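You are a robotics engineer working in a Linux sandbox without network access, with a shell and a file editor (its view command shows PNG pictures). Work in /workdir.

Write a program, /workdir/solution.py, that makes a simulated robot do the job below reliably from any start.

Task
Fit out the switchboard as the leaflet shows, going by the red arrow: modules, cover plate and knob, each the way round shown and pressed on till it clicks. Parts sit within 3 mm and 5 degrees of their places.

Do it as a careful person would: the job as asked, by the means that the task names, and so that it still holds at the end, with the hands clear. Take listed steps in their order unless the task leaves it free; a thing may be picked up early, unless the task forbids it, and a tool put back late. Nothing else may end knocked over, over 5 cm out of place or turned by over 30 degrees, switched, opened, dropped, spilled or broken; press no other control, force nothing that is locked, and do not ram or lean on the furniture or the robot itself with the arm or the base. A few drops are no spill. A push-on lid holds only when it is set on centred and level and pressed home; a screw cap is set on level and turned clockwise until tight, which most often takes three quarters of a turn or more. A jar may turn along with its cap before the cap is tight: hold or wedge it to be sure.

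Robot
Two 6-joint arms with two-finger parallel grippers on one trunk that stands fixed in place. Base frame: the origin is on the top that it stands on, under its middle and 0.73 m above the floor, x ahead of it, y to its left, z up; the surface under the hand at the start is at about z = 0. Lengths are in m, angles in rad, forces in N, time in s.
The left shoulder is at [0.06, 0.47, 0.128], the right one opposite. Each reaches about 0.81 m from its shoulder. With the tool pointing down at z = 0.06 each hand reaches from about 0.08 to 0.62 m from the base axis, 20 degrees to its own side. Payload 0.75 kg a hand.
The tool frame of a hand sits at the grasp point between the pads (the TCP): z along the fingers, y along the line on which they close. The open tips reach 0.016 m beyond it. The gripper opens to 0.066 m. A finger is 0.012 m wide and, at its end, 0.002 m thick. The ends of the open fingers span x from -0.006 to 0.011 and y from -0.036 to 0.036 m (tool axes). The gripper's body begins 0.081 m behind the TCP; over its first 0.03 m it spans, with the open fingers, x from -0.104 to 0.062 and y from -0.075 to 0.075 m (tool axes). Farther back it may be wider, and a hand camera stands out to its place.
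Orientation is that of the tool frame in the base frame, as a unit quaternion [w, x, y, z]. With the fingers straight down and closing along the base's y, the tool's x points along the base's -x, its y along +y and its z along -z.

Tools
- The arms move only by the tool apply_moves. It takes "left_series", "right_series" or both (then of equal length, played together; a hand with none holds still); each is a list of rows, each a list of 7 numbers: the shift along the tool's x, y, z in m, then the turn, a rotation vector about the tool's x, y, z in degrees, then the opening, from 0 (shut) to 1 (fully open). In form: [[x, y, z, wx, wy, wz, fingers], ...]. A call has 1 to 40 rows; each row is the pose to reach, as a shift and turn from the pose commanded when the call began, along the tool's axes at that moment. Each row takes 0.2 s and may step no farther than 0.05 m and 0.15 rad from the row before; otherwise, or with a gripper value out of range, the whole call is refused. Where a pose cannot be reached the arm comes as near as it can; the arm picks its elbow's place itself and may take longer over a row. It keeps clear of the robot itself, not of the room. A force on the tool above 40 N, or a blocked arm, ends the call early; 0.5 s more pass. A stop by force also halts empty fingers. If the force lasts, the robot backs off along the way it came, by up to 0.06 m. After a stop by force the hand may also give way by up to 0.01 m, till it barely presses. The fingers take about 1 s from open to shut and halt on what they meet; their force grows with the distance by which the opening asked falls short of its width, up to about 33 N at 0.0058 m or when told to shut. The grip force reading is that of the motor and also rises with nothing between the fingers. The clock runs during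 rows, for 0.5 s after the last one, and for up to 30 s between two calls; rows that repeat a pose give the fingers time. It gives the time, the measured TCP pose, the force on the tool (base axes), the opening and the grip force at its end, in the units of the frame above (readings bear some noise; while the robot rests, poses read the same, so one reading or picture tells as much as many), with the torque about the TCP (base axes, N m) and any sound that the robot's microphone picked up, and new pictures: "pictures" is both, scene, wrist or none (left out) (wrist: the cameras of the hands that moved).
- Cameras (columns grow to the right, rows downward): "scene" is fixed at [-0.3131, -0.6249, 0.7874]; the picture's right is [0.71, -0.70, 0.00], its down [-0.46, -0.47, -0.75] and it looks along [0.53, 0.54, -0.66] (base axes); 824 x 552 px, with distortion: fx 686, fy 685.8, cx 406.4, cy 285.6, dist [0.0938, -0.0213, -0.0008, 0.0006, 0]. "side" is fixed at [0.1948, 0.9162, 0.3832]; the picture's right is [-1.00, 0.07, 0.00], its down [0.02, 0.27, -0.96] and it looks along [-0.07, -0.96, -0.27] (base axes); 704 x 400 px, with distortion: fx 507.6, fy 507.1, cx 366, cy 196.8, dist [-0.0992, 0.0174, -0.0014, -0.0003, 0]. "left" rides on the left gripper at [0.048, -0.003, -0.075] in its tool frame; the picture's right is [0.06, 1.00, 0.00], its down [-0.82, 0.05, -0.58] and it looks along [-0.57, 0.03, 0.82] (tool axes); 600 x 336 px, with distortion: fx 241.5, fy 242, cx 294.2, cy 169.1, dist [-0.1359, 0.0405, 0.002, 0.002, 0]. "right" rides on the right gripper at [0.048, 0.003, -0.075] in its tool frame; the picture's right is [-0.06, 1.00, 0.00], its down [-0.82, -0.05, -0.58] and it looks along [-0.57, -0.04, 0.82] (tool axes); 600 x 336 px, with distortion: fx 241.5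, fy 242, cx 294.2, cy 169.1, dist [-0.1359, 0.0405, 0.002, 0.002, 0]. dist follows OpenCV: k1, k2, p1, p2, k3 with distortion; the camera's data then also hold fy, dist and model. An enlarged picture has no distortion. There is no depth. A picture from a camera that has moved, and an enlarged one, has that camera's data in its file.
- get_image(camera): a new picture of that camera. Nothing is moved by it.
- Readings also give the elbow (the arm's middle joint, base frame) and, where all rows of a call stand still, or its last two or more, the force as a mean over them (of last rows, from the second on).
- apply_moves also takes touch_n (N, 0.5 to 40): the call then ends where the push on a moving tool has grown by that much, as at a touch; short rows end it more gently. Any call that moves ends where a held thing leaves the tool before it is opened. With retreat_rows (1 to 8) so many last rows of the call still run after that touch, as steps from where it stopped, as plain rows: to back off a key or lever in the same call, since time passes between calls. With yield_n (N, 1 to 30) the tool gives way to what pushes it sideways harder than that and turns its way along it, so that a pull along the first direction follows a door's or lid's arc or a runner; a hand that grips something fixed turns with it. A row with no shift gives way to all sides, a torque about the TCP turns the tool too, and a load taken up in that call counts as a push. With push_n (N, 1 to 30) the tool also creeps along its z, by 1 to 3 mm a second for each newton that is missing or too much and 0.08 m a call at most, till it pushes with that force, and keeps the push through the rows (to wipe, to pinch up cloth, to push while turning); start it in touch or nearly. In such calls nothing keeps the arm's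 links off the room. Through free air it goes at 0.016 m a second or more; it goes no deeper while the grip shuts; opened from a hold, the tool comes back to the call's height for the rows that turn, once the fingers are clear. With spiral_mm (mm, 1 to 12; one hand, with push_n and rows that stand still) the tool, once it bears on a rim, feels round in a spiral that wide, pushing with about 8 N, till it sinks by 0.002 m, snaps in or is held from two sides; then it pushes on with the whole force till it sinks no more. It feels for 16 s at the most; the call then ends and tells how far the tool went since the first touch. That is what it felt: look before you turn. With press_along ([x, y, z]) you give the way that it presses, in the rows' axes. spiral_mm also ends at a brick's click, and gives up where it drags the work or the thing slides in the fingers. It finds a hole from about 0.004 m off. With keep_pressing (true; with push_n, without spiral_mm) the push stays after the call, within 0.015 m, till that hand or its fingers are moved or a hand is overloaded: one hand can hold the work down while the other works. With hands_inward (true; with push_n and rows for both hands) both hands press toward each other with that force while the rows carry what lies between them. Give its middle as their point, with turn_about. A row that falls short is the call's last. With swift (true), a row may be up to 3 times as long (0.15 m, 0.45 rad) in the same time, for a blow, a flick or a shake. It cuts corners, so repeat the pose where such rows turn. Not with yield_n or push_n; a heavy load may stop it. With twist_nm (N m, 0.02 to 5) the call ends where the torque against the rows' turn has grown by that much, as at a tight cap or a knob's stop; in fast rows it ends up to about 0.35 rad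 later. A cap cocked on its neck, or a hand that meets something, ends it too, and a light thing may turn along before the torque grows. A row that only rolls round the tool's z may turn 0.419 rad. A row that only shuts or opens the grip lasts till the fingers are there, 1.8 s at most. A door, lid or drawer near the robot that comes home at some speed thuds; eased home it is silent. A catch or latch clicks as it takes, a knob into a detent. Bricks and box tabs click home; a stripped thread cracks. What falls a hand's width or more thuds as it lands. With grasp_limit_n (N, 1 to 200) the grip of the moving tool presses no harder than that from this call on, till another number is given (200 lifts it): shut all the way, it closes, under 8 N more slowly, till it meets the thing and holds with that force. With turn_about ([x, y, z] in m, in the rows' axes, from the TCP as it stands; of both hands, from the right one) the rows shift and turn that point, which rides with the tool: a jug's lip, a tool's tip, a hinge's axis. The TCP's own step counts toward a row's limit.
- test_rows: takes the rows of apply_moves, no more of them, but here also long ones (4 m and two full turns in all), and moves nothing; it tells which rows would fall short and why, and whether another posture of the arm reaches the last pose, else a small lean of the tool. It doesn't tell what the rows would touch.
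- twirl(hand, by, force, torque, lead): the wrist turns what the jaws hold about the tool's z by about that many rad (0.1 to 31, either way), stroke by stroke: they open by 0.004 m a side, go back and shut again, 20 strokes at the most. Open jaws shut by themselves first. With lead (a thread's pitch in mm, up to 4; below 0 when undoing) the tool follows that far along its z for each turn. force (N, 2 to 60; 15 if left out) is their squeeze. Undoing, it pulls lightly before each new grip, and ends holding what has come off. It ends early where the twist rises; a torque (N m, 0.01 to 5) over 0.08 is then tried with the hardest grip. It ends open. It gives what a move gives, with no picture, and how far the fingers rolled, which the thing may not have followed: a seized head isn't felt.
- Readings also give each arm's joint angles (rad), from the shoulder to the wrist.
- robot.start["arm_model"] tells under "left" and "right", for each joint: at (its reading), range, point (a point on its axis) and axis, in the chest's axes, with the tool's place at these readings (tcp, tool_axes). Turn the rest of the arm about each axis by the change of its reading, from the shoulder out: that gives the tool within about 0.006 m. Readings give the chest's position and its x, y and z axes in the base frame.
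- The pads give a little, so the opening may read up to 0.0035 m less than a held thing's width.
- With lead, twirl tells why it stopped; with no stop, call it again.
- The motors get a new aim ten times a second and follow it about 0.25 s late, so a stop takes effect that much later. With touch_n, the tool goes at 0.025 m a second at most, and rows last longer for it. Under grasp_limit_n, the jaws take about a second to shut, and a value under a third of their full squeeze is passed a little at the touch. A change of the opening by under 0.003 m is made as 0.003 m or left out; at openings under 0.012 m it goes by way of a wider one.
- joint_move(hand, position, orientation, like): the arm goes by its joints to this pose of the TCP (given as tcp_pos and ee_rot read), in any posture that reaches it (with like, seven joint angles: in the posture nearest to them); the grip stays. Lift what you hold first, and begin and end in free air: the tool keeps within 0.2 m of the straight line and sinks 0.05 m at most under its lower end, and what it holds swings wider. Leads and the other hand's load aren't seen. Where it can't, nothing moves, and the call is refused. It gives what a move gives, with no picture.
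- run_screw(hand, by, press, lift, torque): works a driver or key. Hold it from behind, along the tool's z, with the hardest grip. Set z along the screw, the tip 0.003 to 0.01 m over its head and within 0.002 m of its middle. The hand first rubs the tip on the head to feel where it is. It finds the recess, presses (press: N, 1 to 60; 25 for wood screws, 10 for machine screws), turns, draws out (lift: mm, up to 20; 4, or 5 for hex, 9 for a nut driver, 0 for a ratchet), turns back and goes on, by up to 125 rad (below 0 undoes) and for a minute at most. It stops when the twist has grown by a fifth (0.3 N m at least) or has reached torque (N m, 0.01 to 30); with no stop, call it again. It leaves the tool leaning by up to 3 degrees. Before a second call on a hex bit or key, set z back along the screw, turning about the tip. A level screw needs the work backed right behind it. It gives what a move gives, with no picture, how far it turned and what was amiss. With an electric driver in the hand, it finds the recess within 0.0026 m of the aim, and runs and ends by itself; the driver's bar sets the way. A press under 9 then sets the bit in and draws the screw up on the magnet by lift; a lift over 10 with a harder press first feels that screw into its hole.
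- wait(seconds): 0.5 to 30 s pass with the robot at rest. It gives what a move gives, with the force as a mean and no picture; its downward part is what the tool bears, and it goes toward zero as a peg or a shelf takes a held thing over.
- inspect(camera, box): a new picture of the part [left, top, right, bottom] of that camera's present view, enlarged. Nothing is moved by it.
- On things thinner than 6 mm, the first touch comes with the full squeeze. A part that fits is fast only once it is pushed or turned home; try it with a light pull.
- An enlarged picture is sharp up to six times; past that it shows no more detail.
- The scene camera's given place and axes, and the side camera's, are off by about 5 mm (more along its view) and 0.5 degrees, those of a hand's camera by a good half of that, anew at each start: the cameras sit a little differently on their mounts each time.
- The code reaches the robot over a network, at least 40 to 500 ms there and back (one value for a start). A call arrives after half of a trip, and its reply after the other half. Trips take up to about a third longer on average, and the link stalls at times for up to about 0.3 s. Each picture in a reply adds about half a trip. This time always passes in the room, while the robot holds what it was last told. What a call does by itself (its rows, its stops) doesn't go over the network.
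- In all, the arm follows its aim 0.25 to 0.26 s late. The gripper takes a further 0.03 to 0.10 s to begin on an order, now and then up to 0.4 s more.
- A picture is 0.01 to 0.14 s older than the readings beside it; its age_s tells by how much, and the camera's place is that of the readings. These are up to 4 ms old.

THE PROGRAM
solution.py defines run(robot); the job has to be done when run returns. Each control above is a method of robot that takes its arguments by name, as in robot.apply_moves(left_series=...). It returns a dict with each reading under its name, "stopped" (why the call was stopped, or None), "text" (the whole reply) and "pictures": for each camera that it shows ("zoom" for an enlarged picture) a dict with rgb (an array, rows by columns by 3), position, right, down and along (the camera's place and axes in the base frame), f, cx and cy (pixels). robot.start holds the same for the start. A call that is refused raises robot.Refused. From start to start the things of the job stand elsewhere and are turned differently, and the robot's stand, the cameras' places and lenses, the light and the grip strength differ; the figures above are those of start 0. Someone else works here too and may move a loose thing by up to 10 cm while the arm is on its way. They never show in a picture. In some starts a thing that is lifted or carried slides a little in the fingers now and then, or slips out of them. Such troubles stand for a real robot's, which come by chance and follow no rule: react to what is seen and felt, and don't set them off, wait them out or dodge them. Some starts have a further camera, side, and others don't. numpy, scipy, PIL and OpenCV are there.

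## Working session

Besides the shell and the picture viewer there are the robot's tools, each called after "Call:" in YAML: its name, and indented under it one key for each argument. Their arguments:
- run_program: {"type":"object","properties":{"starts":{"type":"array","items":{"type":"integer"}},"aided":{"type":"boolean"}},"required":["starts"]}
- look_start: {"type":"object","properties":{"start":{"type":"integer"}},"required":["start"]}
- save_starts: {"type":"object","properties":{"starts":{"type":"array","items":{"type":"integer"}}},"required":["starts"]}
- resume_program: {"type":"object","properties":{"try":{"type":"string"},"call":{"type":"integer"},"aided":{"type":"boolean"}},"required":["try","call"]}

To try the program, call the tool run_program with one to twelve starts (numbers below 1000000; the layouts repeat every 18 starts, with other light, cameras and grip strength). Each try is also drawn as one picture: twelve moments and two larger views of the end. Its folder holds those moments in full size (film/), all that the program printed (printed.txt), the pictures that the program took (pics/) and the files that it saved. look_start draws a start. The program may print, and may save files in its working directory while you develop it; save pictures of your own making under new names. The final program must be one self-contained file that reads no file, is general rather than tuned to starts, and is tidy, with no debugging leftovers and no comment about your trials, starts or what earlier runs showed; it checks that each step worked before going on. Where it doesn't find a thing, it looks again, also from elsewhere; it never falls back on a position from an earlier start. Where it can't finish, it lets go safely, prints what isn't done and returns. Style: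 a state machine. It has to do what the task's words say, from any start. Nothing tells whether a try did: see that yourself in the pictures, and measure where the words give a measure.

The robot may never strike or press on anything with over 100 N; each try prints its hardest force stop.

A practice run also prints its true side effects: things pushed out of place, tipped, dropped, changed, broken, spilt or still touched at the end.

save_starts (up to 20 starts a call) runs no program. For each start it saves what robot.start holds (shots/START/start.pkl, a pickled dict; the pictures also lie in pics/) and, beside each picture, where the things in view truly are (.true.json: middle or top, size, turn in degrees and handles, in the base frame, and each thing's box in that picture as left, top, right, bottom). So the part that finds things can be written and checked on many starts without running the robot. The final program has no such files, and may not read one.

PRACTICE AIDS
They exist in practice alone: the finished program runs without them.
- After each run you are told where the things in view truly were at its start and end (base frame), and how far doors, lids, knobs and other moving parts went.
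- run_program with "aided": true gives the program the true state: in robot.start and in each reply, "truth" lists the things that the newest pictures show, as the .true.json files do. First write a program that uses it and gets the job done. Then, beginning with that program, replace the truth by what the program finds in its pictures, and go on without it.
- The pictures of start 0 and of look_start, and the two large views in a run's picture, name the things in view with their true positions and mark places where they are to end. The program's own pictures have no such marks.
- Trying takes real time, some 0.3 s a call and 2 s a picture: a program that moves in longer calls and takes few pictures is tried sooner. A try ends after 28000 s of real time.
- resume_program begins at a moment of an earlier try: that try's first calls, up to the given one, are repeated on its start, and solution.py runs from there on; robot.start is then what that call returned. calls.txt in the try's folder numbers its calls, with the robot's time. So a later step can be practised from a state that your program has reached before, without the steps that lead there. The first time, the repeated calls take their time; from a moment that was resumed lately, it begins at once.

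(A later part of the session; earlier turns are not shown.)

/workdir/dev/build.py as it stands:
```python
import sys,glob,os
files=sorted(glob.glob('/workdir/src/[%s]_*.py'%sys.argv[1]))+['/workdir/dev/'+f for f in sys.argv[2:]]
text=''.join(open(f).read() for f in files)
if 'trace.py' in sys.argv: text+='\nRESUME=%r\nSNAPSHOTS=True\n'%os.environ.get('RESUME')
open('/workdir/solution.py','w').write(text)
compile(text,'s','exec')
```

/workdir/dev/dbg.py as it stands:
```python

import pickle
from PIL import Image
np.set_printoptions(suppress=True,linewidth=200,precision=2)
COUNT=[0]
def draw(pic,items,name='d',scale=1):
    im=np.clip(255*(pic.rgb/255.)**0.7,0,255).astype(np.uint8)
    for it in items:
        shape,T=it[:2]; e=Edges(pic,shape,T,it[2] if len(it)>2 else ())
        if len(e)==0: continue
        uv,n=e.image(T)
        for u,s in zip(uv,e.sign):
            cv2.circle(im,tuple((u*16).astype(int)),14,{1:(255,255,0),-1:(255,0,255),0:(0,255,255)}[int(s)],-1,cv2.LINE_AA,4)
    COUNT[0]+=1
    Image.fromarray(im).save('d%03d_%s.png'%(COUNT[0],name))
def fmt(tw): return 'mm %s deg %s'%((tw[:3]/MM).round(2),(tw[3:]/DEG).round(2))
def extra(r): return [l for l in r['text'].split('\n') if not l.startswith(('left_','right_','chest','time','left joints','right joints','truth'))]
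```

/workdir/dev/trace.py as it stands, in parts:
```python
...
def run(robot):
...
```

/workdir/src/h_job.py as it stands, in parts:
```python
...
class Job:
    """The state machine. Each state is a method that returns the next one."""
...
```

```bash
cd /workdir; cat src/f_search.py src/g_plan.py
```

```text
# ------------------------------------------------------------------ search

SETTLE = (3, 2, 1.5, 1, 0.7, 0.5)
UPRIGHT = (np.eye(4),)
TIPPED = tuple(spin(EY, angle * DEG) for angle in (85, 100, 115))
TUMBLED = (spin(EX, 85 * DEG), spin(EX, np.pi))
LEAFLET_SLOPE = 61 * DEG
LOOKALIKES = dict(switch=2, regulator=4, socket=4, charger=4, knob=18, base=2)


def resting(shape, T, place):
    """The pose of a shape that is turned like T and rests on a place."""
    return moved(T, place - move(T, shape.middle) * [1, 1, 0] - EZ * move(T, shape.point)[:, 2].min())


def upright(T):
    return T[2, 2] > 0.9


def plausible(picture, kind, fit):
    """Whether a fit shows that kind of part, and that way round."""
    if fit.seen < 0.6 or fit.quality < 0.55:
        return False
    if kind in ("plate", "base"):
        return fit.quality > 0.65 and fit.seen > 0.7
    if not upright(picture.pose @ fit.pose):
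        return kind == "knob" or head_shows(picture, kind, fit.pose)
    if kind != "blank":
        return (fit.share("mark") or 0) > 0.55
    top = move(fit.pose, np.mgrid[-7:8:2, -18:19:2, 0:1].reshape(3, -1).T * MM)
    colours = picture.colours(top)
    levels, tint = colours.mean(axis=1) + 10, colours.mean(axis=0) + 10
    return picture.shows(picture.project(top)).all() and levels.min() > 0.68 * levels.max() and (
        tint.min() > 0.7 * tint.max())


def head_shows(picture, kind, T):
    """Whether a fallen module has a black body and, unless it is the charger, a lighter head."""
    shape, eye, levels = SHAPES[kind], inv(T)[:3, 3], []
    for low, high in shape.boxes[:2]:
        shares = np.mgrid[-1:2, -1:2, -1:2].reshape(3, -1).T
        shares = np.concatenate([np.where(axis, np.sign(eye - low), 0.6 * shares) for axis in np.eye(3)])
        points = (low + high) / 2 + shares * (high - low) / 2
        points = move(T, points[~hidden(eye, points, shape.boxes)])
        points = points[picture.shows(picture.project(points))]
        if len(points) < 5:
            return False
        levels.append(np.median(picture.colours(points), axis=0) + 10)
    head, body = levels
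    return body.min() > 0.7 * body.max() and head.min() > 0.55 * head.max() and (
        kind == "charger" or head.mean() > 1.4 * body.mean())


def search(picture, kind, place, half, rests=UPRIGHT, count=3, taken=(), others=()):
    """The poses of such parts that rest within half of a place and not at the taken points, best first."""
    shape, camera = SHAPES[kind], inv(picture.pose)
    step = 1.5 * MM if shape.reach < 0.05 else 3 * MM
    yaws = np.linspace(0, 2 * np.pi, 4 * max(8, int(0.5 * min(shape.reach, 0.11) / step)), endpoint=False)
    top = resting(shape, np.eye(4), place)[2, 3]
    plan = Plan(picture, shift(place[0], place[1], top), half + 1.6 * shape.reach, step)
    others = [(other, camera @ T) for other, T in others]
    lookalikes = LOOKALIKES.get(kind, 1)
    fits = []
    for rest in rests:
        poses = [camera @ resting(shape, spin(EZ, yaw) @ rest, place) for yaw in yaws]
        hold = stiffness((8, 8, 4), 2, camera[:3, :3]) if upright(rest) else stiffness(5, 10)
        for T in plan.sweep(shape, poses, half, count, [move(camera, point) for point in taken]):
            fit = Fit(picture, shape, T, hold, SETTLE, others, 200)
            if fit.quality > 0.4:
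                fits.append(max((Fit(picture, shape, fit.pose @ spin(EZ, k * 2 * np.pi / lookalikes), hold,
                                     SETTLE[2:], others, 200) for k in range(lookalikes)),
                                key=lambda fit: fit.quality))
    fits.sort(key=lambda fit: -fit.quality)
    return [(fit.quality, picture.pose @ fit.pose) for fit in fits if plausible(picture, kind, fit)]


def find_again(picture, shape, T, half, others=()):
    """The best fit of a shape that lies within half of its pose T, across the line of sight."""
    camera = inv(picture.pose)
    T, others = camera @ T, [(other, camera @ place) for other, place in others]
    hold = stiffness(6, 3)
    best = Fit(picture, shape, T, hold, SETTLE, others)
    if best.quality > 0.8 or not half:
        return best
    middle = move(T, shape.middle)
    facing = pose(rot(np.cross(EZ, unit(middle))), middle)
    step = 1.2 * MM if shape.reach < 0.05 else 2.5 * MM
    plan = Plan(picture, picture.pose @ facing, half + 1.6 * shape.reach, step)
    poses = [T @ spin(EZ, k * 2 * step / shape.reach) for k in range(-3, 4)]
    fits = [Fit(picture, shape, found, hold, SETTLE, others) for found in plan.sweep(shape, poses, half, 3)]
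    return max([best] + fits, key=lambda fit: fit.quality)


def find_leaflet(picture, base):
    """The leaflet's pose; it stands behind the board and leans back. None if it is not seen."""
    shape, camera = SHAPES["leaflet"], inv(picture.pose)
    feet = [base @ shift(0, y, -DECK_HEIGHT * MM) @ spin(EX, LEAFLET_SLOPE) for y in np.arange(0.12, 0.3, 0.02)]
    plan = Plan(picture, feet[len(feet) // 2], 0.55, 4 * MM)
    hold = stiffness((20, 20, 3), (1, 1, 3), camera[:3, :3])
    fits = [Fit(picture, shape, T, hold, (10, 7, 5, 4, 3))
            for foot in feet for T in plan.sweep(shape, [camera @ foot], 0.08, 1)]
    fits = [fit for fit in fits if fit.quality > 0.6]
    return picture.pose @ max(fits, key=lambda fit: fit.quality).pose if fits else None


# ---------------------------------------------------------------- planning

@dataclass(eq=False)
class Part:
    kind: str
    pose: np.ndarray

    @property
    def shape(self):
        return SHAPES[self.kind]

    @property
    def middle(self):
        return move(self.pose, self.shape.middle)

    @property
    def ground(self):
        return move(self.pose, self.shape.point)[:, 2].min()


@dataclass
class Move:
    """How to take a part (held is its pose in the hand) and where to bring it."""
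    held: np.ndarray
    width: float
    goal: np.ndarray
    seats: bool


def box(T, low, high):
    """An obstacle; its corners are in mm."""
    return inv(T), np.multiply(low, MM), np.multiply(high, MM)


def part_box(part):
    return box(part.pose, part.shape.low / MM, part.shape.high / MM)


MAST = [box(np.eye(4), (-45, -45, 0), (45, 45, 42)), box(np.eye(4), (-32, -32, 0), (32, 32, 85)),
        box(shift(z=0.07) @ spin(EY, -11 * DEG), (-20, -20, 0), (20, 20, 600))]
PLAY = 14 * MM


def hand_points(opening):
    """Points all over the fingers and the gripper."""
    half, points = opening / 2 / MM, []
    for height in (0, 5, 10, 16, 22, 30, 40, 50, 60, 72, 85):
        back, front, inner, outer = (np.interp(height, (0, 22, 50, 60), ends) for ends in (
            (-5, -13, -24, -35), (5, 10, 16, 28), (0, 2, 5, 6), (3, 12, 25, 42)))
        points += [(x, side * (half + y), -height)
                   for x in np.linspace(back, front, 3) for y in (inner, outer) for side in (-1, 1)]
    for height, back, front, side in ((97, -107, 59, 75), (127, -107, 59, 75), (165, -60, 50, 50), (220, -45, 45, 45)):
        points += [(x, y, -height) for x in np.linspace(back, front, 9) for y in np.linspace(-side, side, 8)]
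    points += [(x, y, -80) for x in (30, 62) for y in (-20, 0, 20)]
    return np.array(points) * MM


def room(hand, points, obstacles, ground):
    """How clear the hand stays, in shares of what it may be off; that grows away from the fingertips."""
    world = move(hand, points)
    distance = world[:, 2] - ground - 8 * MM * (points[:, 2] < -25 * MM)
    for back, low, high in obstacles:
        local = move(back, world)
        distance = np.minimum(distance, np.linalg.norm(local - np.clip(local, low, high), axis=1))
    return float((distance / (3 * MM + 0.06 * np.linalg.norm(points, axis=1))).min())


def pinches(kind):
    """The axis, middle and width (mm) of each way to pinch a part, and whether it can be seated so."""
    if kind == "plate":
        return [(EY, (0, 0, -5), 26.8, True)]
    if kind == "knob":
        return [(rot(EZ * angle * DEG) @ EY, (0, 0, -8.5), 26.8, True) for angle in range(0, 180, 30)] + [
            (EZ, (0, 0, -8), 16, False)]
    width, _, height = (SHAPES[kind].high - SHAPES[kind].low) / MM
    return [(EY, (0, 0, -HEAD / 2), LENGTH, True), (EX, (0, 0, -HEAD / 2), width, False),
            (EZ, (12 * (kind == "regulator"), 0, height / 2 - HEAD - BODY), height, False)]


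def grips(part):
    """The hand's pose, the width, the lean and the fitness for seating of each grip on a part."""
    depth = 0 if part.kind in ("plate", "knob") else 4.5 * MM if upright(part.pose) else 1.5 * MM
    for (axis, middle, width, seats), side in itertools.product(pinches(part.kind), (1, -1)):
        closing = side * part.pose[:3, :3] @ axis
        if abs(closing[2]) > 0.5:
            continue
        down = unit(closing * closing[2] - EZ)
        frame = pose(np.column_stack([np.cross(closing, down), closing, down]),
                     move(part.pose, np.multiply(middle, MM)))
        for lean in (0, 10, -10, 20, -20, 30, -30, 37, -37, 44, -44, 50, -50):
            yield (frame @ spin(EY, lean * DEG) @ shift(z=depth), width * MM, abs(lean),
                   seats and upright(part.pose) and abs(lean) <= 20)


def righted(T, closing):
    """The quarter turns about the closing axis that bring a part nearer to upright."""
    up = T[:3, 2]
    if upright(T) or abs(closing @ up) > 0.3:
        return []
    if up[2] > -0.7:
        axis = np.cross(up, EZ)
        return [spin(unit(axis), np.arctan2(norm(axis), up[2])) @ T]
    return [spin(closing, side * np.pi / 2) @ T for side in (1, -1)]


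def bench(arm, part, turned, table):
    """Poses on the free table in front of an arm, for a part that is turned so."""
    outward = np.sign(arm.pivots[0, 1])
    for (x, y), yaw in itertools.product(((0.3, -0.03), (0.36, -0.03), (0.24, 0), (0.32, 0.04)), range(0, 360, 30)):
        place = np.r_[arm.pivots[0, :2] + (x, outward * y), table]
        yield resting(part.shape, spin(EZ, yaw * DEG) @ turned, place)


def plan_move(arm, part, seats, obstacles, table, allowed, least=0.35, shifting=True):
    """The best way to seat a part; failing that, to turn it upright on the bench or to bring it there first."""
    options = []
    for hand, width, lean, seating in grips(part):
        clear = room(hand, hand_points(width + PLAY), obstacles, part.ground)
        joints = arm.posture(hand) if clear > least else None
        if joints is not None:
            cost = lean / 25 + abs(joints[5]) / 4 - 5 * min(clear, 1.5)
            options += [(cost + extra, aim, hand, width) for extra, aim, possible in (
                (0, "seat", seating), (2, "right", True), (5, "shift", shifting)) if possible]

    def can_set_down(goal, held, width):
        hand = goal @ inv(held)
        return room(hand, hand_points(width + PLAY), obstacles, table) > 0.9 and arm.posture(hand) is not None

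    def goals(aim, hand, held, width):
        if aim == "seat":
            for seat in seats:
                joints = arm.posture(seat @ inv(held))
                if joints is not None and abs(joints[5]) < 2.85:
                    yield seat, abs(joints[5]) > 2
        for turned in {"seat": [], "right": righted(part.pose, hand[:3, 1]), "shift": [part.pose]}[aim]:
            for goal in bench(arm, part, turned, table):
                if can_set_down(goal, held, width) and (aim == "right" or plan_move(
                        arm, Part(part.kind, goal), seats, obstacles, table, lambda hand: True, 0.9, False)):
                    yield goal, False
                    break

    awkward = []
    for _, aim, hand, width in sorted(options, key=lambda option: option[0]):
        held = inv(hand) @ part.pose
        if aim != "seat" and awkward:
            break
        for goal, twisted in goals(aim, hand, held, width):
            if not allowed(hand):
                break
            if not twisted:
                return Move(held, width, goal, aim == "seat")
            awkward.append(Move(held, width, goal, True))
    return awkward[0] if awkward else None
```

```bash
cd /workdir; cat src/h_job.py
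```

```text
# --------------------------------------------------------------------- job

@dataclass
class Step:
    """A part of the leaflet: its seat on the base, how far above that it enters, and how deep it is led in."""
    kind: str
    seat: np.ndarray
    entry: float
    led: float


def leaflet_steps():
    steps = [Step(kind, shift(x * MM, y * MM, HEAD * MM), BODY * MM, 12 * MM) for kind, x, y, _ in slots()]
    regulator = next(step.seat for step in steps if step.kind == "regulator")
    return steps + [Step("plate", shift(z=10 * MM), HEAD * MM, 4 * MM),
                    Step("knob", regulator @ shift(z=17 * MM), (SHAFT - 1) * MM, 7 * MM)]


SYMMETRIC = ("indicator", "charger", "blank", "plate")
TRAY = 4 * MM
CLEARANCE = 135 * MM
FEELERS = ((0, 0), (0, 0), (0.5, 0), (-0.5, 0), (0, 0.5), (0, -0.5), (0, 0), (1, 0), (-1, 0), (0, 1), (0, -1))


def level(T):
    return pose(rot(EZ * heading(T[:3, 0])), T[:3, 3])


def frame_of(part, margin):
    """Points around a part, for a picture of it."""
    return around(part.pose @ shift(*part.shape.middle), (part.shape.high - part.shape.low) / 2 / MM + margin)


class Job:
    """The state machine. Each state is a method that returns the next one."""

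    def __init__(self, robot):
        self.robot = robot
        self.arms = [Arm(robot, side) for side in ("left", "right")]
        self.scene = Picture(robot.start["pictures"]["scene"])
        self.steps = leaflet_steps()
        self.assembly = base_shape()
        self.base = self.part = self.move = self.trouble = None
        self.loose, self.fitted, self.fixtures = [], [], list(MAST)
        self.floor = TRAY
        self.setbacks = self.rounds = 0

    # --- what is where

    @property
    def step(self):
        return self.steps[0]

    def seats(self):
        seat = self.base @ self.step.seat
        return [seat, seat @ spin(EZ, np.pi)] if self.step.kind in SYMMETRIC else [seat]

    def obstacles(self, without=None):
        boxes = self.fixtures + [part_box(part) for part in self.loose if part is not without]
        if self.base is not None:
            boxes += [box(self.base, low / MM, high / MM) for low, high in SHAPES["base"].boxes]
            boxes += [part_box(Part(step.kind, self.base @ step.seat)) for step in self.fitted]
        return boxes

    def missing(self):
        return Counter(step.kind for step in self.steps) - Counter(part.kind for part in self.loose)

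    def holds(self):
        return self.arm.opening == 0 and self.arm.width > 10 * MM

    # --- moving

    def use(self, arm):
        if arm is not self.arm:
            self.park()
            self.arm = arm

    def park(self):
        self.travel(pose(DOWN, np.r_[self.arm.pivots[0, :2] + (0.32, 0), 0.2]))

    def free(self, start, end):
        """How much room the hand has on the way between two poses."""
        arm, points, obstacles = self.arm, hand_points(self.arm.width), self.obstacles(self.part)
        first, last = arm.posture(start), arm.posture(end)
        if first is None or last is None:
            return -1
        path = [nudge(T, arm.error) for T in arm.path(first, last, np.linspace(0, 1, 12))]
        postures = [arm.posture(T) for T in path]
        if any(joints is None for joints in postures) or np.abs(np.diff(postures, axis=0)).max() > 1.5:
            return -1
        return min(room(T, points, obstacles, self.floor) for T in path)

    def route(self, start, T):
        """The poses on the way to T: up, across and down. Where it is tight, the hand turns over the middle."""
        first, last = (moved(P, max(0, self.floor + CLEARANCE - P[2, 3]) * EZ) for P in (start, T))
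        if norm(gap(start, T)[:2]) < 0.06 and norm(gap(start, T)[3:]) < 1 and self.free(start, T) > 1:
            return [T]
        hubs = [moved(P, (0.23 - P[0, 3]) * EX) for P in (first, last)]
        routes = [[first, *via, last] for via in ([], hubs[:1], hubs[1:], hubs)]
        rooms = []
        for route in routes:
            rooms.append(min(self.free(a, b) for a, b in zip(route, route[1:])))
            if rooms[-1] > 1.5:
                break
        return routes[int(np.argmax(rooms))] + [T]

    def travel(self, T, speed=0.2):
        at = self.arm.pose
        for stop in self.route(at, T):
            if norm(gap(at, stop)) > 1 * MM:
                self.arm.go(stop, speed if abs(stop[2, 3] - at[2, 3]) < 0.02 else 0.6 * speed)
            at = stop

    def overlook(self, point, height, yaws=()):
        """Brings the camera over a point, with the open fingertips at that height above it."""
        arm, points, obstacles = self.arm, hand_points(FULL_WIDTH), self.obstacles()
        side = np.sign(arm.pivots[0, 1]) * np.pi / 2
        for back, yaw in itertools.product((0.15, 0.5, 0.9), (*yaws, -side, 0, np.pi, side)):
            hand = pose(rot(EZ * yaw) @ DOWN, point + height * EZ) @ shift(x=back * height)
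            if room(hand, points, obstacles, self.floor) > 1 and arm.posture(hand) is not None and (
                    arm.clears_robot(self.route(arm.pose, hand))):
                arm.opening = FULL_WIDTH
                self.travel(hand)
                arm.drive(arm.order)
                return True
        return False

    # --- looking

    def scene_view(self, points):
        picture = Picture(enlarge(self.robot, "scene", self.scene, move(inv(self.scene.pose), points)))
        picture.pose = self.scene.pose
        return picture

    def nearest_arm(self, point):
        return min(self.arms, key=lambda arm: norm(arm.pivots[0] - point))

    def views(self, margin):
        """Pictures that cover the work area, with the middle and half size of each part: far ones, then near ones."""
        self.park()
        for x, y in itertools.product((0.29, 0.05), (0.12, -0.12, 0.36, -0.36)):
            place = np.array([x, y, self.floor])
            yield self.scene_view(around(shift(*place + 0.02 * EZ), (120 + margin, 120 + margin, 0))), place, 0.125
        for y, x in itertools.product((0.08, 0.24, 0.4, -0.08, -0.24, -0.4), (0.32, 0.16, 0.0)):
            place = np.array([x, y, self.floor])
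            self.use(self.nearest_arm(place))
            if self.overlook(place, 0.23):
                yield self.arm.look(around(shift(*place), (85 + margin, 85 + margin, 0))), place, 0.09

    def fix(self, others=(), half=20 * MM, view=None):
        """Learns the hand's error from a picture of the base and of what is fitted to it."""
        arm = self.arm
        picture = arm.look(around(self.base, (90, 80, 0)) if view is None else view)
        fit = find_again(picture, self.assembly, self.base, half, others)
        if fit.quality < 0.55:
            raise BaseLost("the base is not where it was")
        arm.error = gap(arm.read_pose, self.base @ inv(fit.pose) @ arm.mount)
        picture.pose = arm.camera()
        return picture

    def sight(self, half, margin=12):
        """Looks closely at the chosen part; returns whether it is still there."""
        picture = self.arm.look(frame_of(self.part, margin))
        fit = find_again(picture, self.part.shape, self.part.pose, half)
        if fit.quality > 0.5:
            self.part.pose = picture.pose @ fit.pose
        return fit.quality > 0.5

    def check_hold(self):
        """Sees how the part lies in the fingers."""
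        if not self.holds():
            raise Trouble(f"the {self.part.kind} is not in the fingers")
        self.part.pose = self.arm.pose @ self.move.held
        if not self.sight(10 * MM):
            raise Trouble(f"the {self.part.kind} is not seen in the fingers")
        self.move.held = inv(self.arm.pose) @ self.part.pose

    def off_seat(self):
        """How far the part lies off its seat, or None if it is not there."""
        seat = self.move.goal
        self.arm.opening = FULL_WIDTH
        self.arm.go(moved(self.hand_at(seat), 35 * MM * EZ), 0.06, 2)
        self.fix([(self.part.shape, seat)])
        picture = self.arm.look(frame_of(Part(self.part.kind, seat), 10))
        others = [(self.assembly, inv(picture.pose) @ self.base)]
        hold = stiffness((1.5, 1.5, 4), 2, picture.pose[:3, :3].T)
        fit = max((Fit(picture, self.part.shape, inv(picture.pose) @ moved(seat, z * MM * EZ), hold, SETTLE, others)
                   for z in (0, 4, 9)), key=lambda fit: fit.quality)
        mark = fit.share("mark")
        return gap(seat, picture.pose @ fit.pose) if fit.quality > 0.5 and (mark is None or mark > 0.5) else None

    def hand_at(self, T):
        """The upright hand on top of a part, turned as it was for carrying it."""
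        closing = (T @ inv(self.move.held))[:3, 1]
        return pose(rot(EZ * (heading(closing) - np.pi / 2)) @ DOWN, T[:3, 3])

    # --- states

    def get_ready(self):
        for self.arm in self.arms:
            self.arm.opening = FULL_WIDTH
            self.park()
            for height in (0.01, -0.06, 0.1):
                self.arm.lift(height)
                if self.arm.find_mount():
                    break
            else:
                raise Trouble("the hand's camera does not show its fingers")
        return self.find_base

    def find_base(self):
        self.base = None
        for picture, place, half in self.views(110):
            finds = search(picture, "base", place, half)
            if finds:
                self.base = level(finds[0][1])
                break
        else:
            raise Trouble("the base is not to be seen")
        self.park()
        picture = self.scene_view(around(self.base, (135, 115, 0)))
        far = find_again(picture, self.assembly, self.base, 40 * MM)
        if far.quality > 0.6:
            self.base = level(picture.pose @ far.pose)
        for arm in self.arms:
            self.use(arm)
            if not self.overlook(self.base[:3, 3], 0.08):
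                raise Trouble("the base is out of reach")
            if arm is self.arms[0]:
                self.fix(half=50 * MM, view=around(self.base, (130, 120, 0)))
                self.base = moved(self.base, -arm.error[:3])
                arm.error[:3] = 0
            self.fix(half=35 * MM)
        self.floor = self.base[2, 3] - DECK_HEIGHT * MM
        if far.quality > 0.6:
            self.scene.pose = self.base @ inv(far.pose)
        self.park()
        leaflet = find_leaflet(self.scene_view(around(self.base @ shift(0, 0.28, 0.07), (270, 110, 150))), self.base)
        if leaflet is None:
            wall = box(self.base @ shift(0, 0.17, -DECK_HEIGHT * MM) @ spin(EX, LEAFLET_SLOPE), (-300, 0, -200), (300, 320, 0))
        else:
            wall = box(leaflet, (-213, -5, -200), (213, 305, 0))
        self.fixtures = MAST + [wall]
        return self.survey

    def survey(self):
        """Looks for all parts that are still to be fitted."""
        for picture, place, half in self.views(15):
            self.collect(picture, place, half, UPRIGHT)
            self.collect(picture, place, half, TIPPED)
            if not self.missing():
                break
        if self.step.kind not in [part.kind for part in self.loose]:
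            raise Trouble(f"no {self.step.kind} is to be seen")
        return self.choose

    def collect(self, picture, place, half, rests):
        others = [(self.assembly, self.base)]
        for kind in sorted(self.missing(), key=lambda kind: kind == "blank"):
            if kind in ("plate", "knob") and rests is not UPRIGHT:
                continue
            taken = [part.middle for part in self.loose if part.kind != "plate"]
            support = place + 12 * MM * EZ * (kind == "plate")
            for _, T in search(picture, kind, support, half, rests, 6 if rests is UPRIGHT else 2, taken, others):
                part = Part(kind, T)
                near = any(norm((part.middle - other.middle)[:2]) < 20 * MM for other in self.loose)
                blocked = room(shift(*part.middle), np.zeros((1, 3)), self.obstacles(), -1) == 0
                if kind in self.missing() and not near and not blocked:
                    self.loose.append(part)

    def choose(self):
        if not self.steps:
            return self.finish
        parts = [part for part in self.loose if part.kind == self.step.kind]
        if not parts:
            return self.survey
        self.part = min(parts, key=lambda part: norm(part.middle - self.base[:3, 3]) + (not upright(part.pose)))
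        self.rounds += 1
        if self.rounds > 14:
            return self.give_up
        return self.approach

    def approach(self):
        """Looks at the part from close by, and all around if it has been moved."""
        part = self.part
        self.use(self.nearest_arm(part.middle))
        plan = self.plan(lambda hand: True)
        yaws = [heading((part.pose @ inv(plan.held))[:3, 1]) - np.pi / 2] if plan else []
        rests = UPRIGHT if upright(part.pose) else TIPPED
        for height, half in ((0.09 if part.kind == "plate" else 0.065, 0.025), (0.2, 0.11)):
            if not self.overlook(part.middle, height, yaws):
                continue
            place = np.r_[part.middle[:2], part.ground]
            reach = (half + part.shape.reach) / MM
            picture = self.arm.look(around(shift(*part.middle), (reach, reach, 0)))
            taken = [other.middle for other in self.loose if other is not part and other.kind != "plate"]
            finds = search(picture, part.kind, place, half, rests, 4, taken, [(self.assembly, self.base)])
            if finds:
                part.pose = finds[0][1]
                return self.grasp if half < 0.1 else self.choose
        self.loose.remove(part)
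        return self.choose

    def plan(self, allowed):
        part = Part(self.part.kind, level(self.part.pose)) if upright(self.part.pose) else self.part
        return plan_move(self.arm, part, self.seats(), self.obstacles(self.part), self.floor - TRAY, allowed)

    def grasp(self):
        arm, part = self.arm, self.part
        self.move = self.plan(lambda hand: arm.clears_robot(self.route(arm.pose, hand @ shift(z=-0.04)) + [hand]))
        if self.move is None:
            raise Trouble(f"there is no way to take the {part.kind}")

        def hand(back):
            T = level(part.pose) if part.pose[2, 2] > np.cos(4 * DEG) else part.pose
            return T @ inv(self.move.held) @ shift(z=-back)

        arm.opening = min(self.move.width + PLAY, FULL_WIDTH)
        planned = hand(0)
        self.travel(hand(0.04))
        for back in (0.04, 0.02):
            arm.settle(hand(back), 3 * MM)
            if not self.sight(10 * MM) or norm(gap(planned, hand(0))[:3]) > 10 * MM:
                return self.choose
        arm.settle(hand(0), 1.2 * MM, 0.04)
        if norm(gap(arm.pose, hand(0))[:3]) > 3.5 * MM:
            raise Trouble(f"the fingers do not get to the {part.kind}")
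        self.move.held = inv(arm.pose) @ part.pose
        self.move.held[1, 3] += (inv(arm.pose) @ hand(0))[1, 3] * -1
        arm.grip(0)
        if abs(arm.width + 1 * MM - self.move.width) > 4 * MM:
            arm.grip(self.move.width + PLAY)
            raise Trouble(f"the fingers missed the {part.kind}")
        arm.lift(20 * MM, 0.04)
        self.check_hold()
        return self.insert if self.move.seats else self.set_down

    def set_down(self):
        """Puts the held part on the bench."""
        arm, goal = self.arm, self.move.goal
        self.travel(moved(goal, 25 * MM * EZ) @ inv(self.move.held), 0.15)
        self.check_hold()
        arm.settle(moved(goal, 8 * MM * EZ) @ inv(self.move.held), 2 * MM)
        for depth in (0, 3, 6, 9):
            hand = moved(goal, -depth * MM * EZ) @ inv(self.move.held)
            arm.go(hand, 0.02, 2, learn=False)
            if arm.pose[2, 3] - hand[2, 3] > 3 * MM:
                break
        self.part.pose = arm.pose @ self.move.held
        arm.go(arm.pose, 0.02, learn=False)
        arm.grip(min(self.move.width + PLAY, FULL_WIDTH))
        arm.go(arm.pose @ shift(z=-0.04), 0.06)
        return self.choose

    def insert(self):
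        """Leads the held part into its place. Where it lands on the rim, it is lifted and aimed anew."""
        arm, step, seat = self.arm, self.step, self.move.goal

        def hand(height, aside=(0, 0)):
            return seat @ shift(aside[0] * MM, aside[1] * MM, step.entry + height) @ inv(self.move.held)

        def miss():
            return (inv(seat) @ arm.pose @ self.move.held @ shift(z=part.shape.low[2]))[:3, 3] - (
                0, 0, step.entry + part.shape.low[2])

        part = self.part
        self.travel(hand(25 * MM), 0.15)
        self.check_hold()
        self.fix([(part.shape, arm.pose @ self.move.held)])
        for attempt, aside in enumerate(FEELERS):
            arm.descend(hand(6 * MM), 1.0 if attempt == 0 else 0.5)
            self.check_hold()
            self.fix([(part.shape, arm.pose @ self.move.held)], 0)
            for _ in range(3):
                arm.descend(hand(4 * MM), 0.6)
                if norm(miss()[:2]) < 0.6 * MM:
                    break
            arm.descend(hand(-4 * MM, aside))
            if miss()[2] > -2 * MM:
                arm.sink(hand(-6 * MM, aside))
            if miss()[2] < -2 * MM:
                break
            arm.lift(10 * MM, 0.04)
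        else:
            raise Trouble(f"the {part.kind} does not go in")
        if step.led > 4 * MM:
            arm.sink(hand(-step.led, miss()[:2] / MM))
        arm.go(arm.pose, 0.02, learn=False)
        arm.grip(self.move.width + (4 if part.kind == "plate" else 7) * MM)
        arm.lift(20 * MM, 0.04)
        self.loose.remove(part)
        return self.press

    def press(self):
        """Presses the part on with growing force until it clicks, and sees that it sits."""
        arm, kind, seat = self.arm, self.part.kind, self.move.goal
        off = self.off_seat()
        for _ in range(3):
            if off is None or norm(off[:2]) > 4 * MM:
                break
            top = self.hand_at(moved(seat, off[:3] + {"switch": 2.4, "indicator": 3.1}.get(kind, 0) * MM * EZ))
            arm.grip(22 * MM if kind == "regulator" else 0)
            arm.descend(moved(top, 4 * MM * EZ), 0.8)
            clicks = arm.clicks
            for force in (2, 7, 12, 16, 20, 24, 27, 30):
                arm.push(top, force)
                if arm.clicks > clicks or arm.force[2] > 33:
                    break
            arm.push(top, 0)
            arm.lift(15 * MM, 0.05)
            off = self.off_seat()
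            if arm.clicks > clicks and off is not None and norm(off[:3]) < 2.5 * MM:
                self.assembly.join(self.part.shape, self.step.seat[:3, 3])
                self.fitted.append(self.steps.pop(0))
                self.setbacks = self.rounds = 0
                return self.choose
        raise Trouble(f"the {kind} does not sit")

    def recover(self):
        print("trouble:", self.trouble)
        self.setbacks += 1
        if self.setbacks > 1:
            return self.give_up
        self.arm.lift(30 * MM, 0.05)
        return self.choose

    def give_up(self):
        print("not done:", ", ".join(step.kind for step in self.steps))
        return None

    def finish(self):
        self.park()
        return None


class BaseLost(Trouble):
    pass


def run(robot):
    job = Job(robot)
    state = job.get_ready
    while state:
        try:
            state = state()
        except (Trouble, robot.Refused) as trouble:
            job.trouble, state = trouble, job.recover
```

```bash
cd /workdir; python3 - <<'E'
s=open('dev/trace.py').read()
s=s.replace("def run(robot):\n    job = Job","""def run(robot):
    import sys,types
    m=types.ModuleType(Job.__module__); m.__dict__.update(globals()); sys.modules[Job.__module__]=m
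    job = Job""")
open('dev/trace.py','w').write(s)
E
python3 dev/build.py a-h dbg.py trace.py
```

```text
(no output)
```

Call:
run_program:
  starts: [3]
  aided: true

```text
start 3: the program ran to its end; ended at 974 s after 764 calls; force stops 0; side effects: none; picture: runs/015_start3/film.png
truly, at the start (base frame, m): switchboard base middle [0.184, 0.005, 0.032], turned -90.0 degrees; white switch module middle [0.314, 0.185, 0.021], turned -90.0 degrees; white switch module middle [0.314, 0.245, 0.021], turned -90.0 degrees; white switch module middle [0.229, 0.185, 0.021], turned -90.0 degrees; white switch module middle [0.229, 0.245, 0.021], turned -90.0 degrees; red indicator module middle [0.314, 0.305, 0.021], turned -90.0 degrees; grey blank module middle [0.229, 0.305, 0.019], turned -90.0 degrees; white socket module middle [0.139, 0.26, 0.019], turned -90.0 degrees; black charger module middle [0.109, -0.18, 0.019], turned -90.0 degrees; cream regulator module middle [0.139, 0.18, 0.025], turned -90.0 degrees; gold cover plate middle [0.264, -0.245, 0.021], turned -90.0 degrees; black regulator knob middle [0.109, -0.265, 0.012], turned -90.0 degrees
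truly, at the end (base frame, m): switchboard base middle [0.184, 0.005, 0.032], turned -90.0 degrees; white switch module middle [0.221, 0.039, 0.06], turned -91.0 degrees; white switch module middle [0.221, -0.006, 0.059], turned -90.0 degrees; white switch module middle [0.221, 0.062, 0.059], turned -90.0 degrees; white switch module middle [0.221, 0.017, 0.059], turned -91.0 degrees; red indicator module middle [0.147, 0.062, 0.06], turned -91.0 degrees; grey blank module middle [0.147, -0.051, 0.057], turned -90.0 degrees; white socket module middle [0.147, 0.028, 0.057], turned -91.0 degrees; black charger module middle [0.147, -0.017, 0.057], turned -90.0 degrees; cream regulator module middle [0.221, -0.04, 0.063], turned -90.0 degrees; gold cover plate middle [0.184, 0.005, 0.065], turned -90.0 degrees; black regulator knob middle [0.221, -0.04, 0.08], turned -91.0 degrees
calls 764 real 637 s left 0
```

View /workdir/runs/015_start3/film.png

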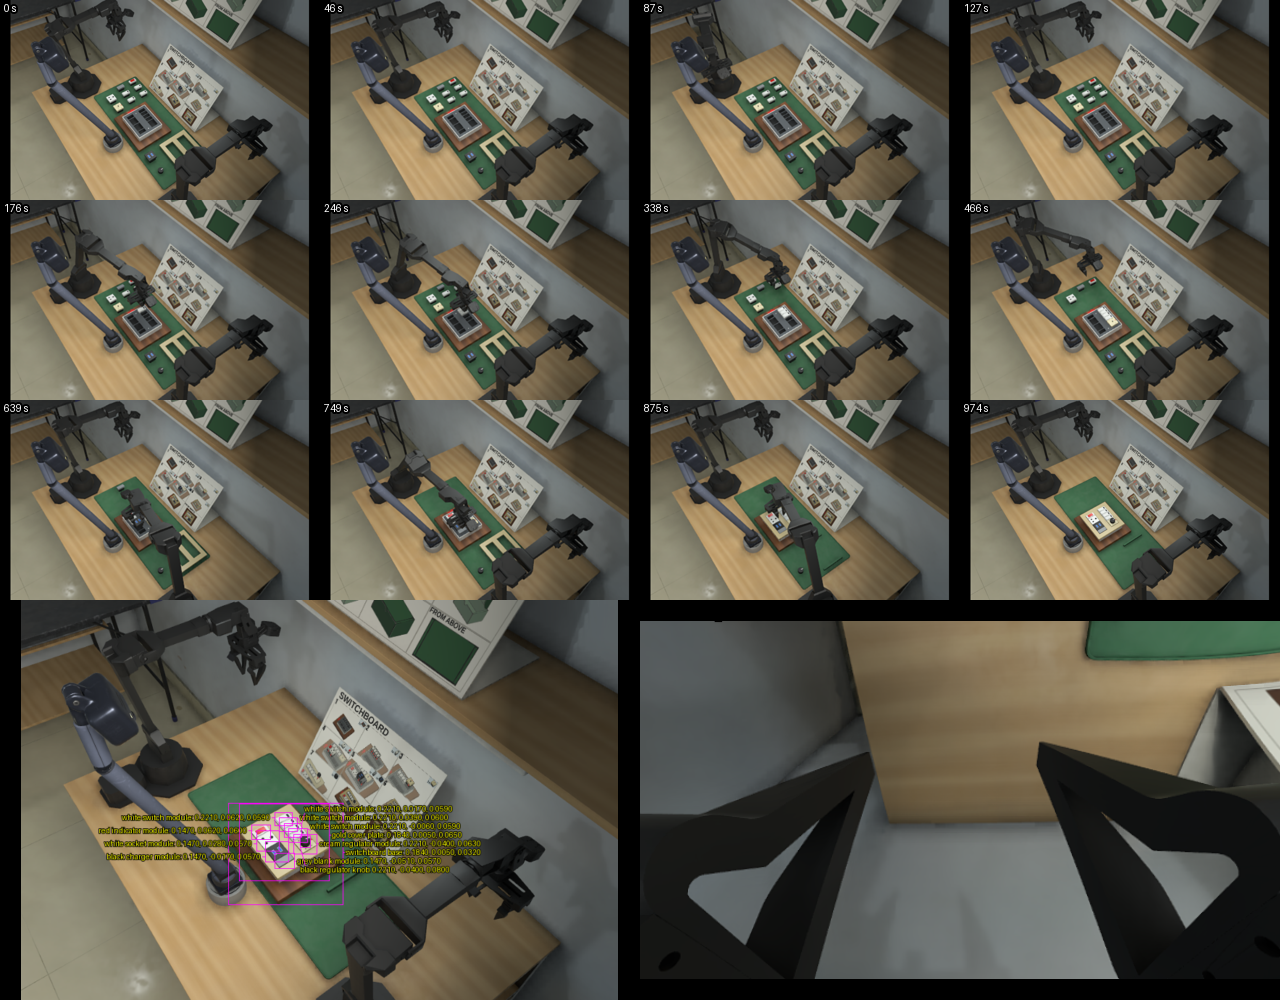

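```bash
cd /workdir; ls runs/015_start3 | grep -v '^d[0-9]' | head -60; wc runs/015_start3/trace.txt; head -150 runs/015_start3/trace.txt | cut -c1-170
```

```text
calls.txt
film
film.png
job0024.pkl
job0087.pkl
job0103.pkl
job0123.pkl
job0139.pkl
job0155.pkl
job0175.pkl
job0191.pkl
job0207.pkl
job0230.pkl
job0247.pkl
job0263.pkl
job0289.pkl
job0305.pkl
job0321.pkl
job0341.pkl
job0357.pkl
job0373.pkl
job0393.pkl
job0409.pkl
job0425.pkl
job0445.pkl
job0461.pkl
job0472.pkl
job0479.pkl
job0494.pkl
job0517.pkl
job0533.pkl
job0550.pkl
job0573.pkl
job0589.pkl
job0601.pkl
job0609.pkl
job0617.pkl
job0625.pkl
job0633.pkl
job0641.pkl
job0649.pkl
job0657.pkl
job0671.pkl
job0690.pkl
job0708.pkl
job0724.pkl
job0747.pkl
job0762.pkl
pics
printed.txt
solution.py
trace.txt
  475  4742 26108 runs/015_start3/trace.txt
get_ready switch call 0 t 0
find_base switch call 6 t 3
   search 1 base [('0.95', 173.4, 9.1, 54.3, -90, 0)]
   see 2 assembly q0.93 v0.98 mm [ 0.31  0.43 -1.32] deg [0.21 0.35 0.03]
   see 3 assembly q0.95 v0.66 mm [ 8.03 -9.9   7.06] deg [-0.89 -0.7  -0.43]
   see 4 assembly q0.95 v0.66 mm [ 0.15 -0.06  0.25] deg [-0.12  0.1   0.  ]
   see 5 assembly q0.89 v0.67 mm [-0.91 -4.33 -3.04] deg [-1.    2.89 -0.24]
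survey switch call 24 t 22
   search 6 switch [('0.95', 225.9, 181.7, 33.0, -90, 0), ('0.95', 225.8, 241.8, 33.0, -90, 0), ('0.94', 310.8, 242.0, 32.9, -90, 0), ('0.94', 311.0, 181.9, 32.9, -90, 0)
   search 7 indicator [('0.97', 311.1, 302.5, 32.3, -90, 0)]
   search 8 blank [('0.96', 226.3, 303.2, 31.4, -90, 0)]
   search 9 charger [('0.67', 319.2, -259.7, 24.8, -92, 117)]
   search 10 regulator [('0.92', 136.0, 177.0, 32.5, -90, 0)]
   search 11 socket [('0.94', 135.9, 257.3, 32.3, -90, 0)]
   search 12 knob [('0.95', 106.1, -270.3, 21.9, -90, 1)]
   search 13 plate [('0.88', 256.4, -233.4, 29.7, -89, 3), ('0.71', 256.7, -257.4, 29.0, -89, 3), ('0.69', 256.1, -209.8, 30.9, 91, 3)]
choose switch call 87 t 88
approach switch call 87 t 88
   plan 0.2s ('seat', 'w', np.float64(45.0), 'tool z', array([ 0.  ,  0.01, -1.  ]), 'x', array([-0.  ,  1.  ,  0.01]))
   search 14 switch [('0.94', 227.3, 181.3, 33.4, -90, 1)]
grasp switch call 93 t 93
   plan 0.4s ('seat', 'w', np.float64(45.0), 'tool z', array([ 0.01, -0.  , -1.  ]), 'x', array([-0.,  1., -0.]))
   settle mm [ 0.16 -0.48  0.17] deg [-0.12 -0.37 -0.2 ]
   see 15 switch q0.93 v1.00 mm [-0.22 -0.3   0.12] deg [ 0.06  0.17 -0.07]
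   settle mm [0.63 0.7  0.26] deg [0.12 0.03 0.43]
   see 16 switch q0.89 v1.00 mm [-0.22  0.04 -0.05] deg [-0.1   0.01 -0.08]
   settle mm [ 0.16  0.52 -0.48] deg [0.36 0.11 0.03]
   grip 0.0 43.8
   see 17 switch q0.92 v0.78 mm [-0.63  0.64  0.72] deg [0.03 0.09 0.38]
insert switch call 103 t 99
   see 18 switch q0.80 v0.78 mm [-0.5   0.22 -0.03] deg [-0.24 -0.06 -0.16]
   see 19 assembly q0.93 v0.52 mm [0.37 0.03 0.02] deg [ 0.02 -0.2  -0.02]
   descend 1.0 [ 1.4 -1.6  5.9] [-0.2 -0.   0.3] F[ 0. -2.  3.]
   see 20 switch q0.81 v0.79 mm [-0.42  0.15 -0.09] deg [ 0.02 -0.23 -0.1 ]
   see 21 assembly q0.94 v0.51 mm [ 0.14 -0.09 -0.05] deg [-0.02  0.01 -0.01]
   descend 0.6 [-0.2 -0.   4.1] [ 0.1  0.  -0.3] F[ 1. -1.  2.]
   descend 0 [-0.1  0.1 -4.2] [-0.  -0.3 -0.1] F[-0. -2.  3.]
   sink [  0.1   0.1 -11.9] [-0.1 -0.2 -0.1] F[ 0. -2.  3.]
   grip 52.0 52.0
press switch call 123 t 115
   see 22 assembly q0.95 v0.64 mm [0.21 0.04 0.02] deg [ 0.01 -0.02  0.02]
   off mm [-0.1   0.04  1.39] deg [-0.64 -0.2  -0.32]
   grip 0.0 0.0
   descend 0.8 mm [ 0.16 -1.48  2.95] deg [-0.7  -0.24  0.2 ]
   push 2 [-0.3 -0.2 -0.1] [ 0. -1.  5.]
   push 7 [-0.3 -0.2 -0.4] [-1.  0.  9.]
   push 12 [-0.3 -0.2 -0.6] [-0. -0. 13.]
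   ! ['heard: snap']
   push 16 [-0.5 -0.1 -1.5] [-0. -1. 17.]
   push 0 [-0.1 -0.3 -1.2] [-1.  1.  4.]
   see 23 assembly q0.95 v0.64 mm [-0.19  0.06 -0.27] deg [ 0.02 -0.04  0.  ]
   off mm [ 0.05 -0.15  0.16] deg [-0.67 -0.23 -0.42]
choose switch call 139 t 126
approach switch call 139 t 126
   plan 0.2s ('seat', 'w', np.float64(45.0), 'tool z', array([ 0.  ,  0.01, -1.  ]), 'x', array([-0.  ,  1.  ,  0.01]))
   search 24 switch [('0.92', 312.3, 181.9, 33.5, -90, 0)]
grasp switch call 145 t 129
   plan 0.5s ('seat', 'w', np.float64(45.0), 'tool z', array([ 0.01,  0.  , -1.  ]), 'x', array([-0.,  1.,  0.]))
   settle mm [-0.47  1.47 -0.66] deg [0.17 0.21 0.19]
   see 25 switch q0.91 v1.00 mm [-0.04 -0.23 -0.03] deg [-0.01  0.1  -0.09]
   settle mm [ 0.56 -0.47  0.66] deg [-0.07 -0.03 -0.2 ]
   see 26 switch q0.89 v1.00 mm [-0.3  -0.27  0.09] deg [-0.1   0.05 -0.  ]
   settle mm [-0.12 -0.1   0.38] deg [-0.07 -0.2   0.45]
   grip 0.0 43.8
   see 27 switch q0.96 v0.78 mm [-0.79 -0.63  1.88] deg [-0.29 -0.18  0.57]
insert switch call 155 t 137
   see 28 switch q0.84 v0.78 mm [-0.54  0.37  0.23] deg [-0.2  -0.17 -0.05]
   see 29 assembly q0.91 v0.57 mm [-0.36  0.03  0.32] deg [ 0.04  0.04 -0.02]
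   descend 1.0 [ 1.1 -0.4  6.2] [ 0.1 -0.  -0.2] F[ 1. -1.  3.]
   see 30 switch q0.83 v0.78 mm [-0.41  0.2  -0.09] deg [-0.08 -0.1  -0.13]
   see 31 assembly q0.92 v0.55 mm [ 0.07 -0.04 -0.18] deg [ 0.   -0.01 -0.01]
   descend 0.6 [-0.1  0.2  3.2] [ 0.1 -0.3  0.2] F[ 1. -1.  2.]
   descend 0 [ 0.1 -0.  -3.9] [-0.1  0.  -0.2] F[ 1. -1.  2.]
   sink [  0.5   0.2 -11.9] [-0.   0.1 -0.2] F[ 0. -2.  2.]
   grip 52.0 52.0
press switch call 175 t 152
   see 32 assembly q0.92 v0.69 mm [0.14 0.02 0.06] deg [-0.   -0.01  0.03]
   off mm [-0.12  0.06  1.31] deg [-0.85 -0.14 -0.26]
   grip 0.0 0.0
   descend 0.8 mm [ 0.47 -1.31  3.46] deg [-0.36  0.02  0.29]
   push 2 [ 0.3 -0.4 -0.2] [-1.  1.  5.]
   push 7 [ 0.4 -0.4 -0.5] [ 0. -2. 13.]
   push 12 [ 0.5 -0.7 -0.6] [ 1. -2. 16.]
   ! ['heard: snap']
   push 16 [ 0.1 -0.3 -1.2] [ 0. -1. 19.]
   push 0 [ 0.1 -0.3 -1. ] [-0.  1.  4.]
   see 33 assembly q0.91 v0.68 mm [-0.15 -0.11  0.02] deg [-0.01  0.03 -0.03]
   off mm [ 0.06 -0.    0.13] deg [-0.77 -0.22 -0.55]
choose switch call 191 t 163
approach switch call 191 t 163
   plan 0.2s ('seat', 'w', np.float64(45.0), 'tool z', array([ 0.  ,  0.01, -1.  ]), 'x', array([-0.  ,  1.  ,  0.01]))
   search 34 switch [('0.86', 227.5, 241.9, 33.2, -90, 0)]
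grasp switch call 197 t 166
   plan 0.4s ('seat', 'w', np.float64(45.0), 'tool z', array([ 0.01,  0.  , -1.  ]), 'x', array([-0.,  1.,  0.]))
   settle mm [-0.95  0.33 -1.03] deg [0.13 0.16 0.08]
   see 35 switch q0.87 v1.00 mm [-0.2  -0.36  0.14] deg [-0.13  0.1  -0.03]
   settle mm [ 0.   -0.1   1.01] deg [-0.19 -0.01  0.11]
   see 36 switch q0.85 v1.00 mm [-0.05 -0.14 -0.17] deg [-0.06  0.03 -0.07]
   settle mm [0.48 0.16 0.  ] deg [ 0.22 -0.09  0.18]
   grip 0.0 43.8
   see 37 switch q0.89 v0.79 mm [0.12 0.32 0.37] deg [-0.15 -0.14  0.16]
insert switch call 207 t 173
   see 38 switch q0.79 v0.79 mm [-0.56  0.25 -0.11] deg [-0.07 -0.09  0.02]
   see 39 assembly q0.80 v0.50 mm [-0.2  -0.26 -0.05] deg [ 0.03 -0.01  0.  ]
   descend 1.0 [ 0.7 -0.7  6.7] [-0.1 -0.3  0.3] F[ 0. -1.  3.]
   see 40 switch q0.82 v0.79 mm [-0.66  0.03 -0.5 ] deg [ 0.1  -0.1  -0.07]
   see 41 assembly q0.85 v0.49 mm [-0.03  0.25 -0.09] deg [-0.03  0.02 -0.01]
   descend 0.6 [ 0.  -0.7  3. ] [-0.1  0.   0.1] F[ 0. -1.  3.]
   ! ['heard: pop']
   descend 0.6 [0.  0.3 4.2] [ 0.2  0.4 -0.1] F[-1. -1.  3.]
   ! ['heard: pop']
   ! ['heard: snap']
   descend 0 [-0.1  0.3 -3.9] [ 0.   0.  -0.1] F[ 2. -2.  3.]
   sink [  0.6   0.1 -12.5] [-0.  -0.  -0.1] F[ 0. -2.  3.]
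   grip 52.0 52.0
press switch call 230 t 192
   see 42 assembly q0.84 v0.59 mm [ 0.14 -0.13  0.11] deg [ 0.04 -0.06  0.01]
   off mm [ 0.12 -0.13  1.26] deg [-0.93 -0.11  0.08]
   grip 0.0 0.0
   descend 0.8 mm [ 1.12 -0.91  3.3 ] deg [-0.39 -0.28  0.08]
   push 2 [0.8 0.1 0.1] [-1.  2.  4.]
   push 7 [ 0.7  0.2 -0.2] [ 0. -1.  9.]
   push 12 [ 0.6  0.  -0.6] [ 0. -2. 14.]
   push 16 [ 0.6  0.1 -0.7] [-0.  0. 17.]
   ! ['heard: snap']
   push 20 [ 0.6  0.4 -1.2] [ 2. -6. 22.]
   push 0 [ 0.7  0.6 -1. ] [-0.  2.  2.]
   see 43 assembly q0.84 v0.59 mm [-0.13  0.03  0.2 ] deg [ 0.02 -0.02  0.01]
   off mm [0.06 0.02 0.04] deg [-0.88 -0.11  0.1 ]
choose switch call 247 t 205
approach switch call 247 t 205
   plan 0.1s ('seat', 'w', np.float64(45.0), 'tool z', array([ 0.  ,  0.01, -1.  ]), 'x', array([0.  , 1.  , 0.01]))
   search 44 switch [('0.89', 313.2, 242.8, 33.1, -90, 1)]
grasp switch call 253 t 208
   plan 0.5s ('seat', 'w', np.float64(45.0), 'tool z', array([ 0.01,  0.  , -1.  ]), 'x', array([-0.01,  1.  ,  0.  ]))
   settle mm [ 0.58  0.17 -0.69] deg [-0.17 -0.02  0.17]
   see 45 switch q0.85 v1.00 mm [-0.13 -0.21  0.07] deg [-0.23  0.17 -0.08]
   settle mm [-0.22  0.02  0.16] deg [ 0.31 -0.17 -0.41]
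   see 46 switch q0.82 v1.00 mm [-0.27 -0.39 -0.09] deg [ 0.11 -0.08 -0.07]
   settle mm [0.53 0.28 0.03] deg [-0.17  0.14  0.32]
   grip 0.0 43.8
   see 47 switch q0.93 v0.79 mm [-0.64  0.14  0.32] deg [-0.    0.02  0.08]
insert switch call 263 t 215
   see 48 switch q0.78 v0.79 mm [-0.28  0.22  0.15] deg [-0.17 -0.05  0.03]
   see 49 assembly q0.84 v0.40 mm [ 0.02  0.04 -0.09] deg [-0.11  0.1   0.01]
   descend 1.0 [1.4 0.6 9.1] [ 0.1  0.  -0.2] F[ 0. -2.  3.]
   see 50 switch q0.80 v0.79 mm [-0.26  0.35  0.  ] deg [-0.03 -0.1  -0.08]
   see 51 assembly q0.84 v0.40 mm [ 0.01  0.23 -0.06] deg [0.02 0.   0.02]
   descend 0.6 [-0.8 -0.3  3.9] [-0.1 -0.2  0.1] F[ 0. -2.  2.]
   ! ['heard: pop']
```

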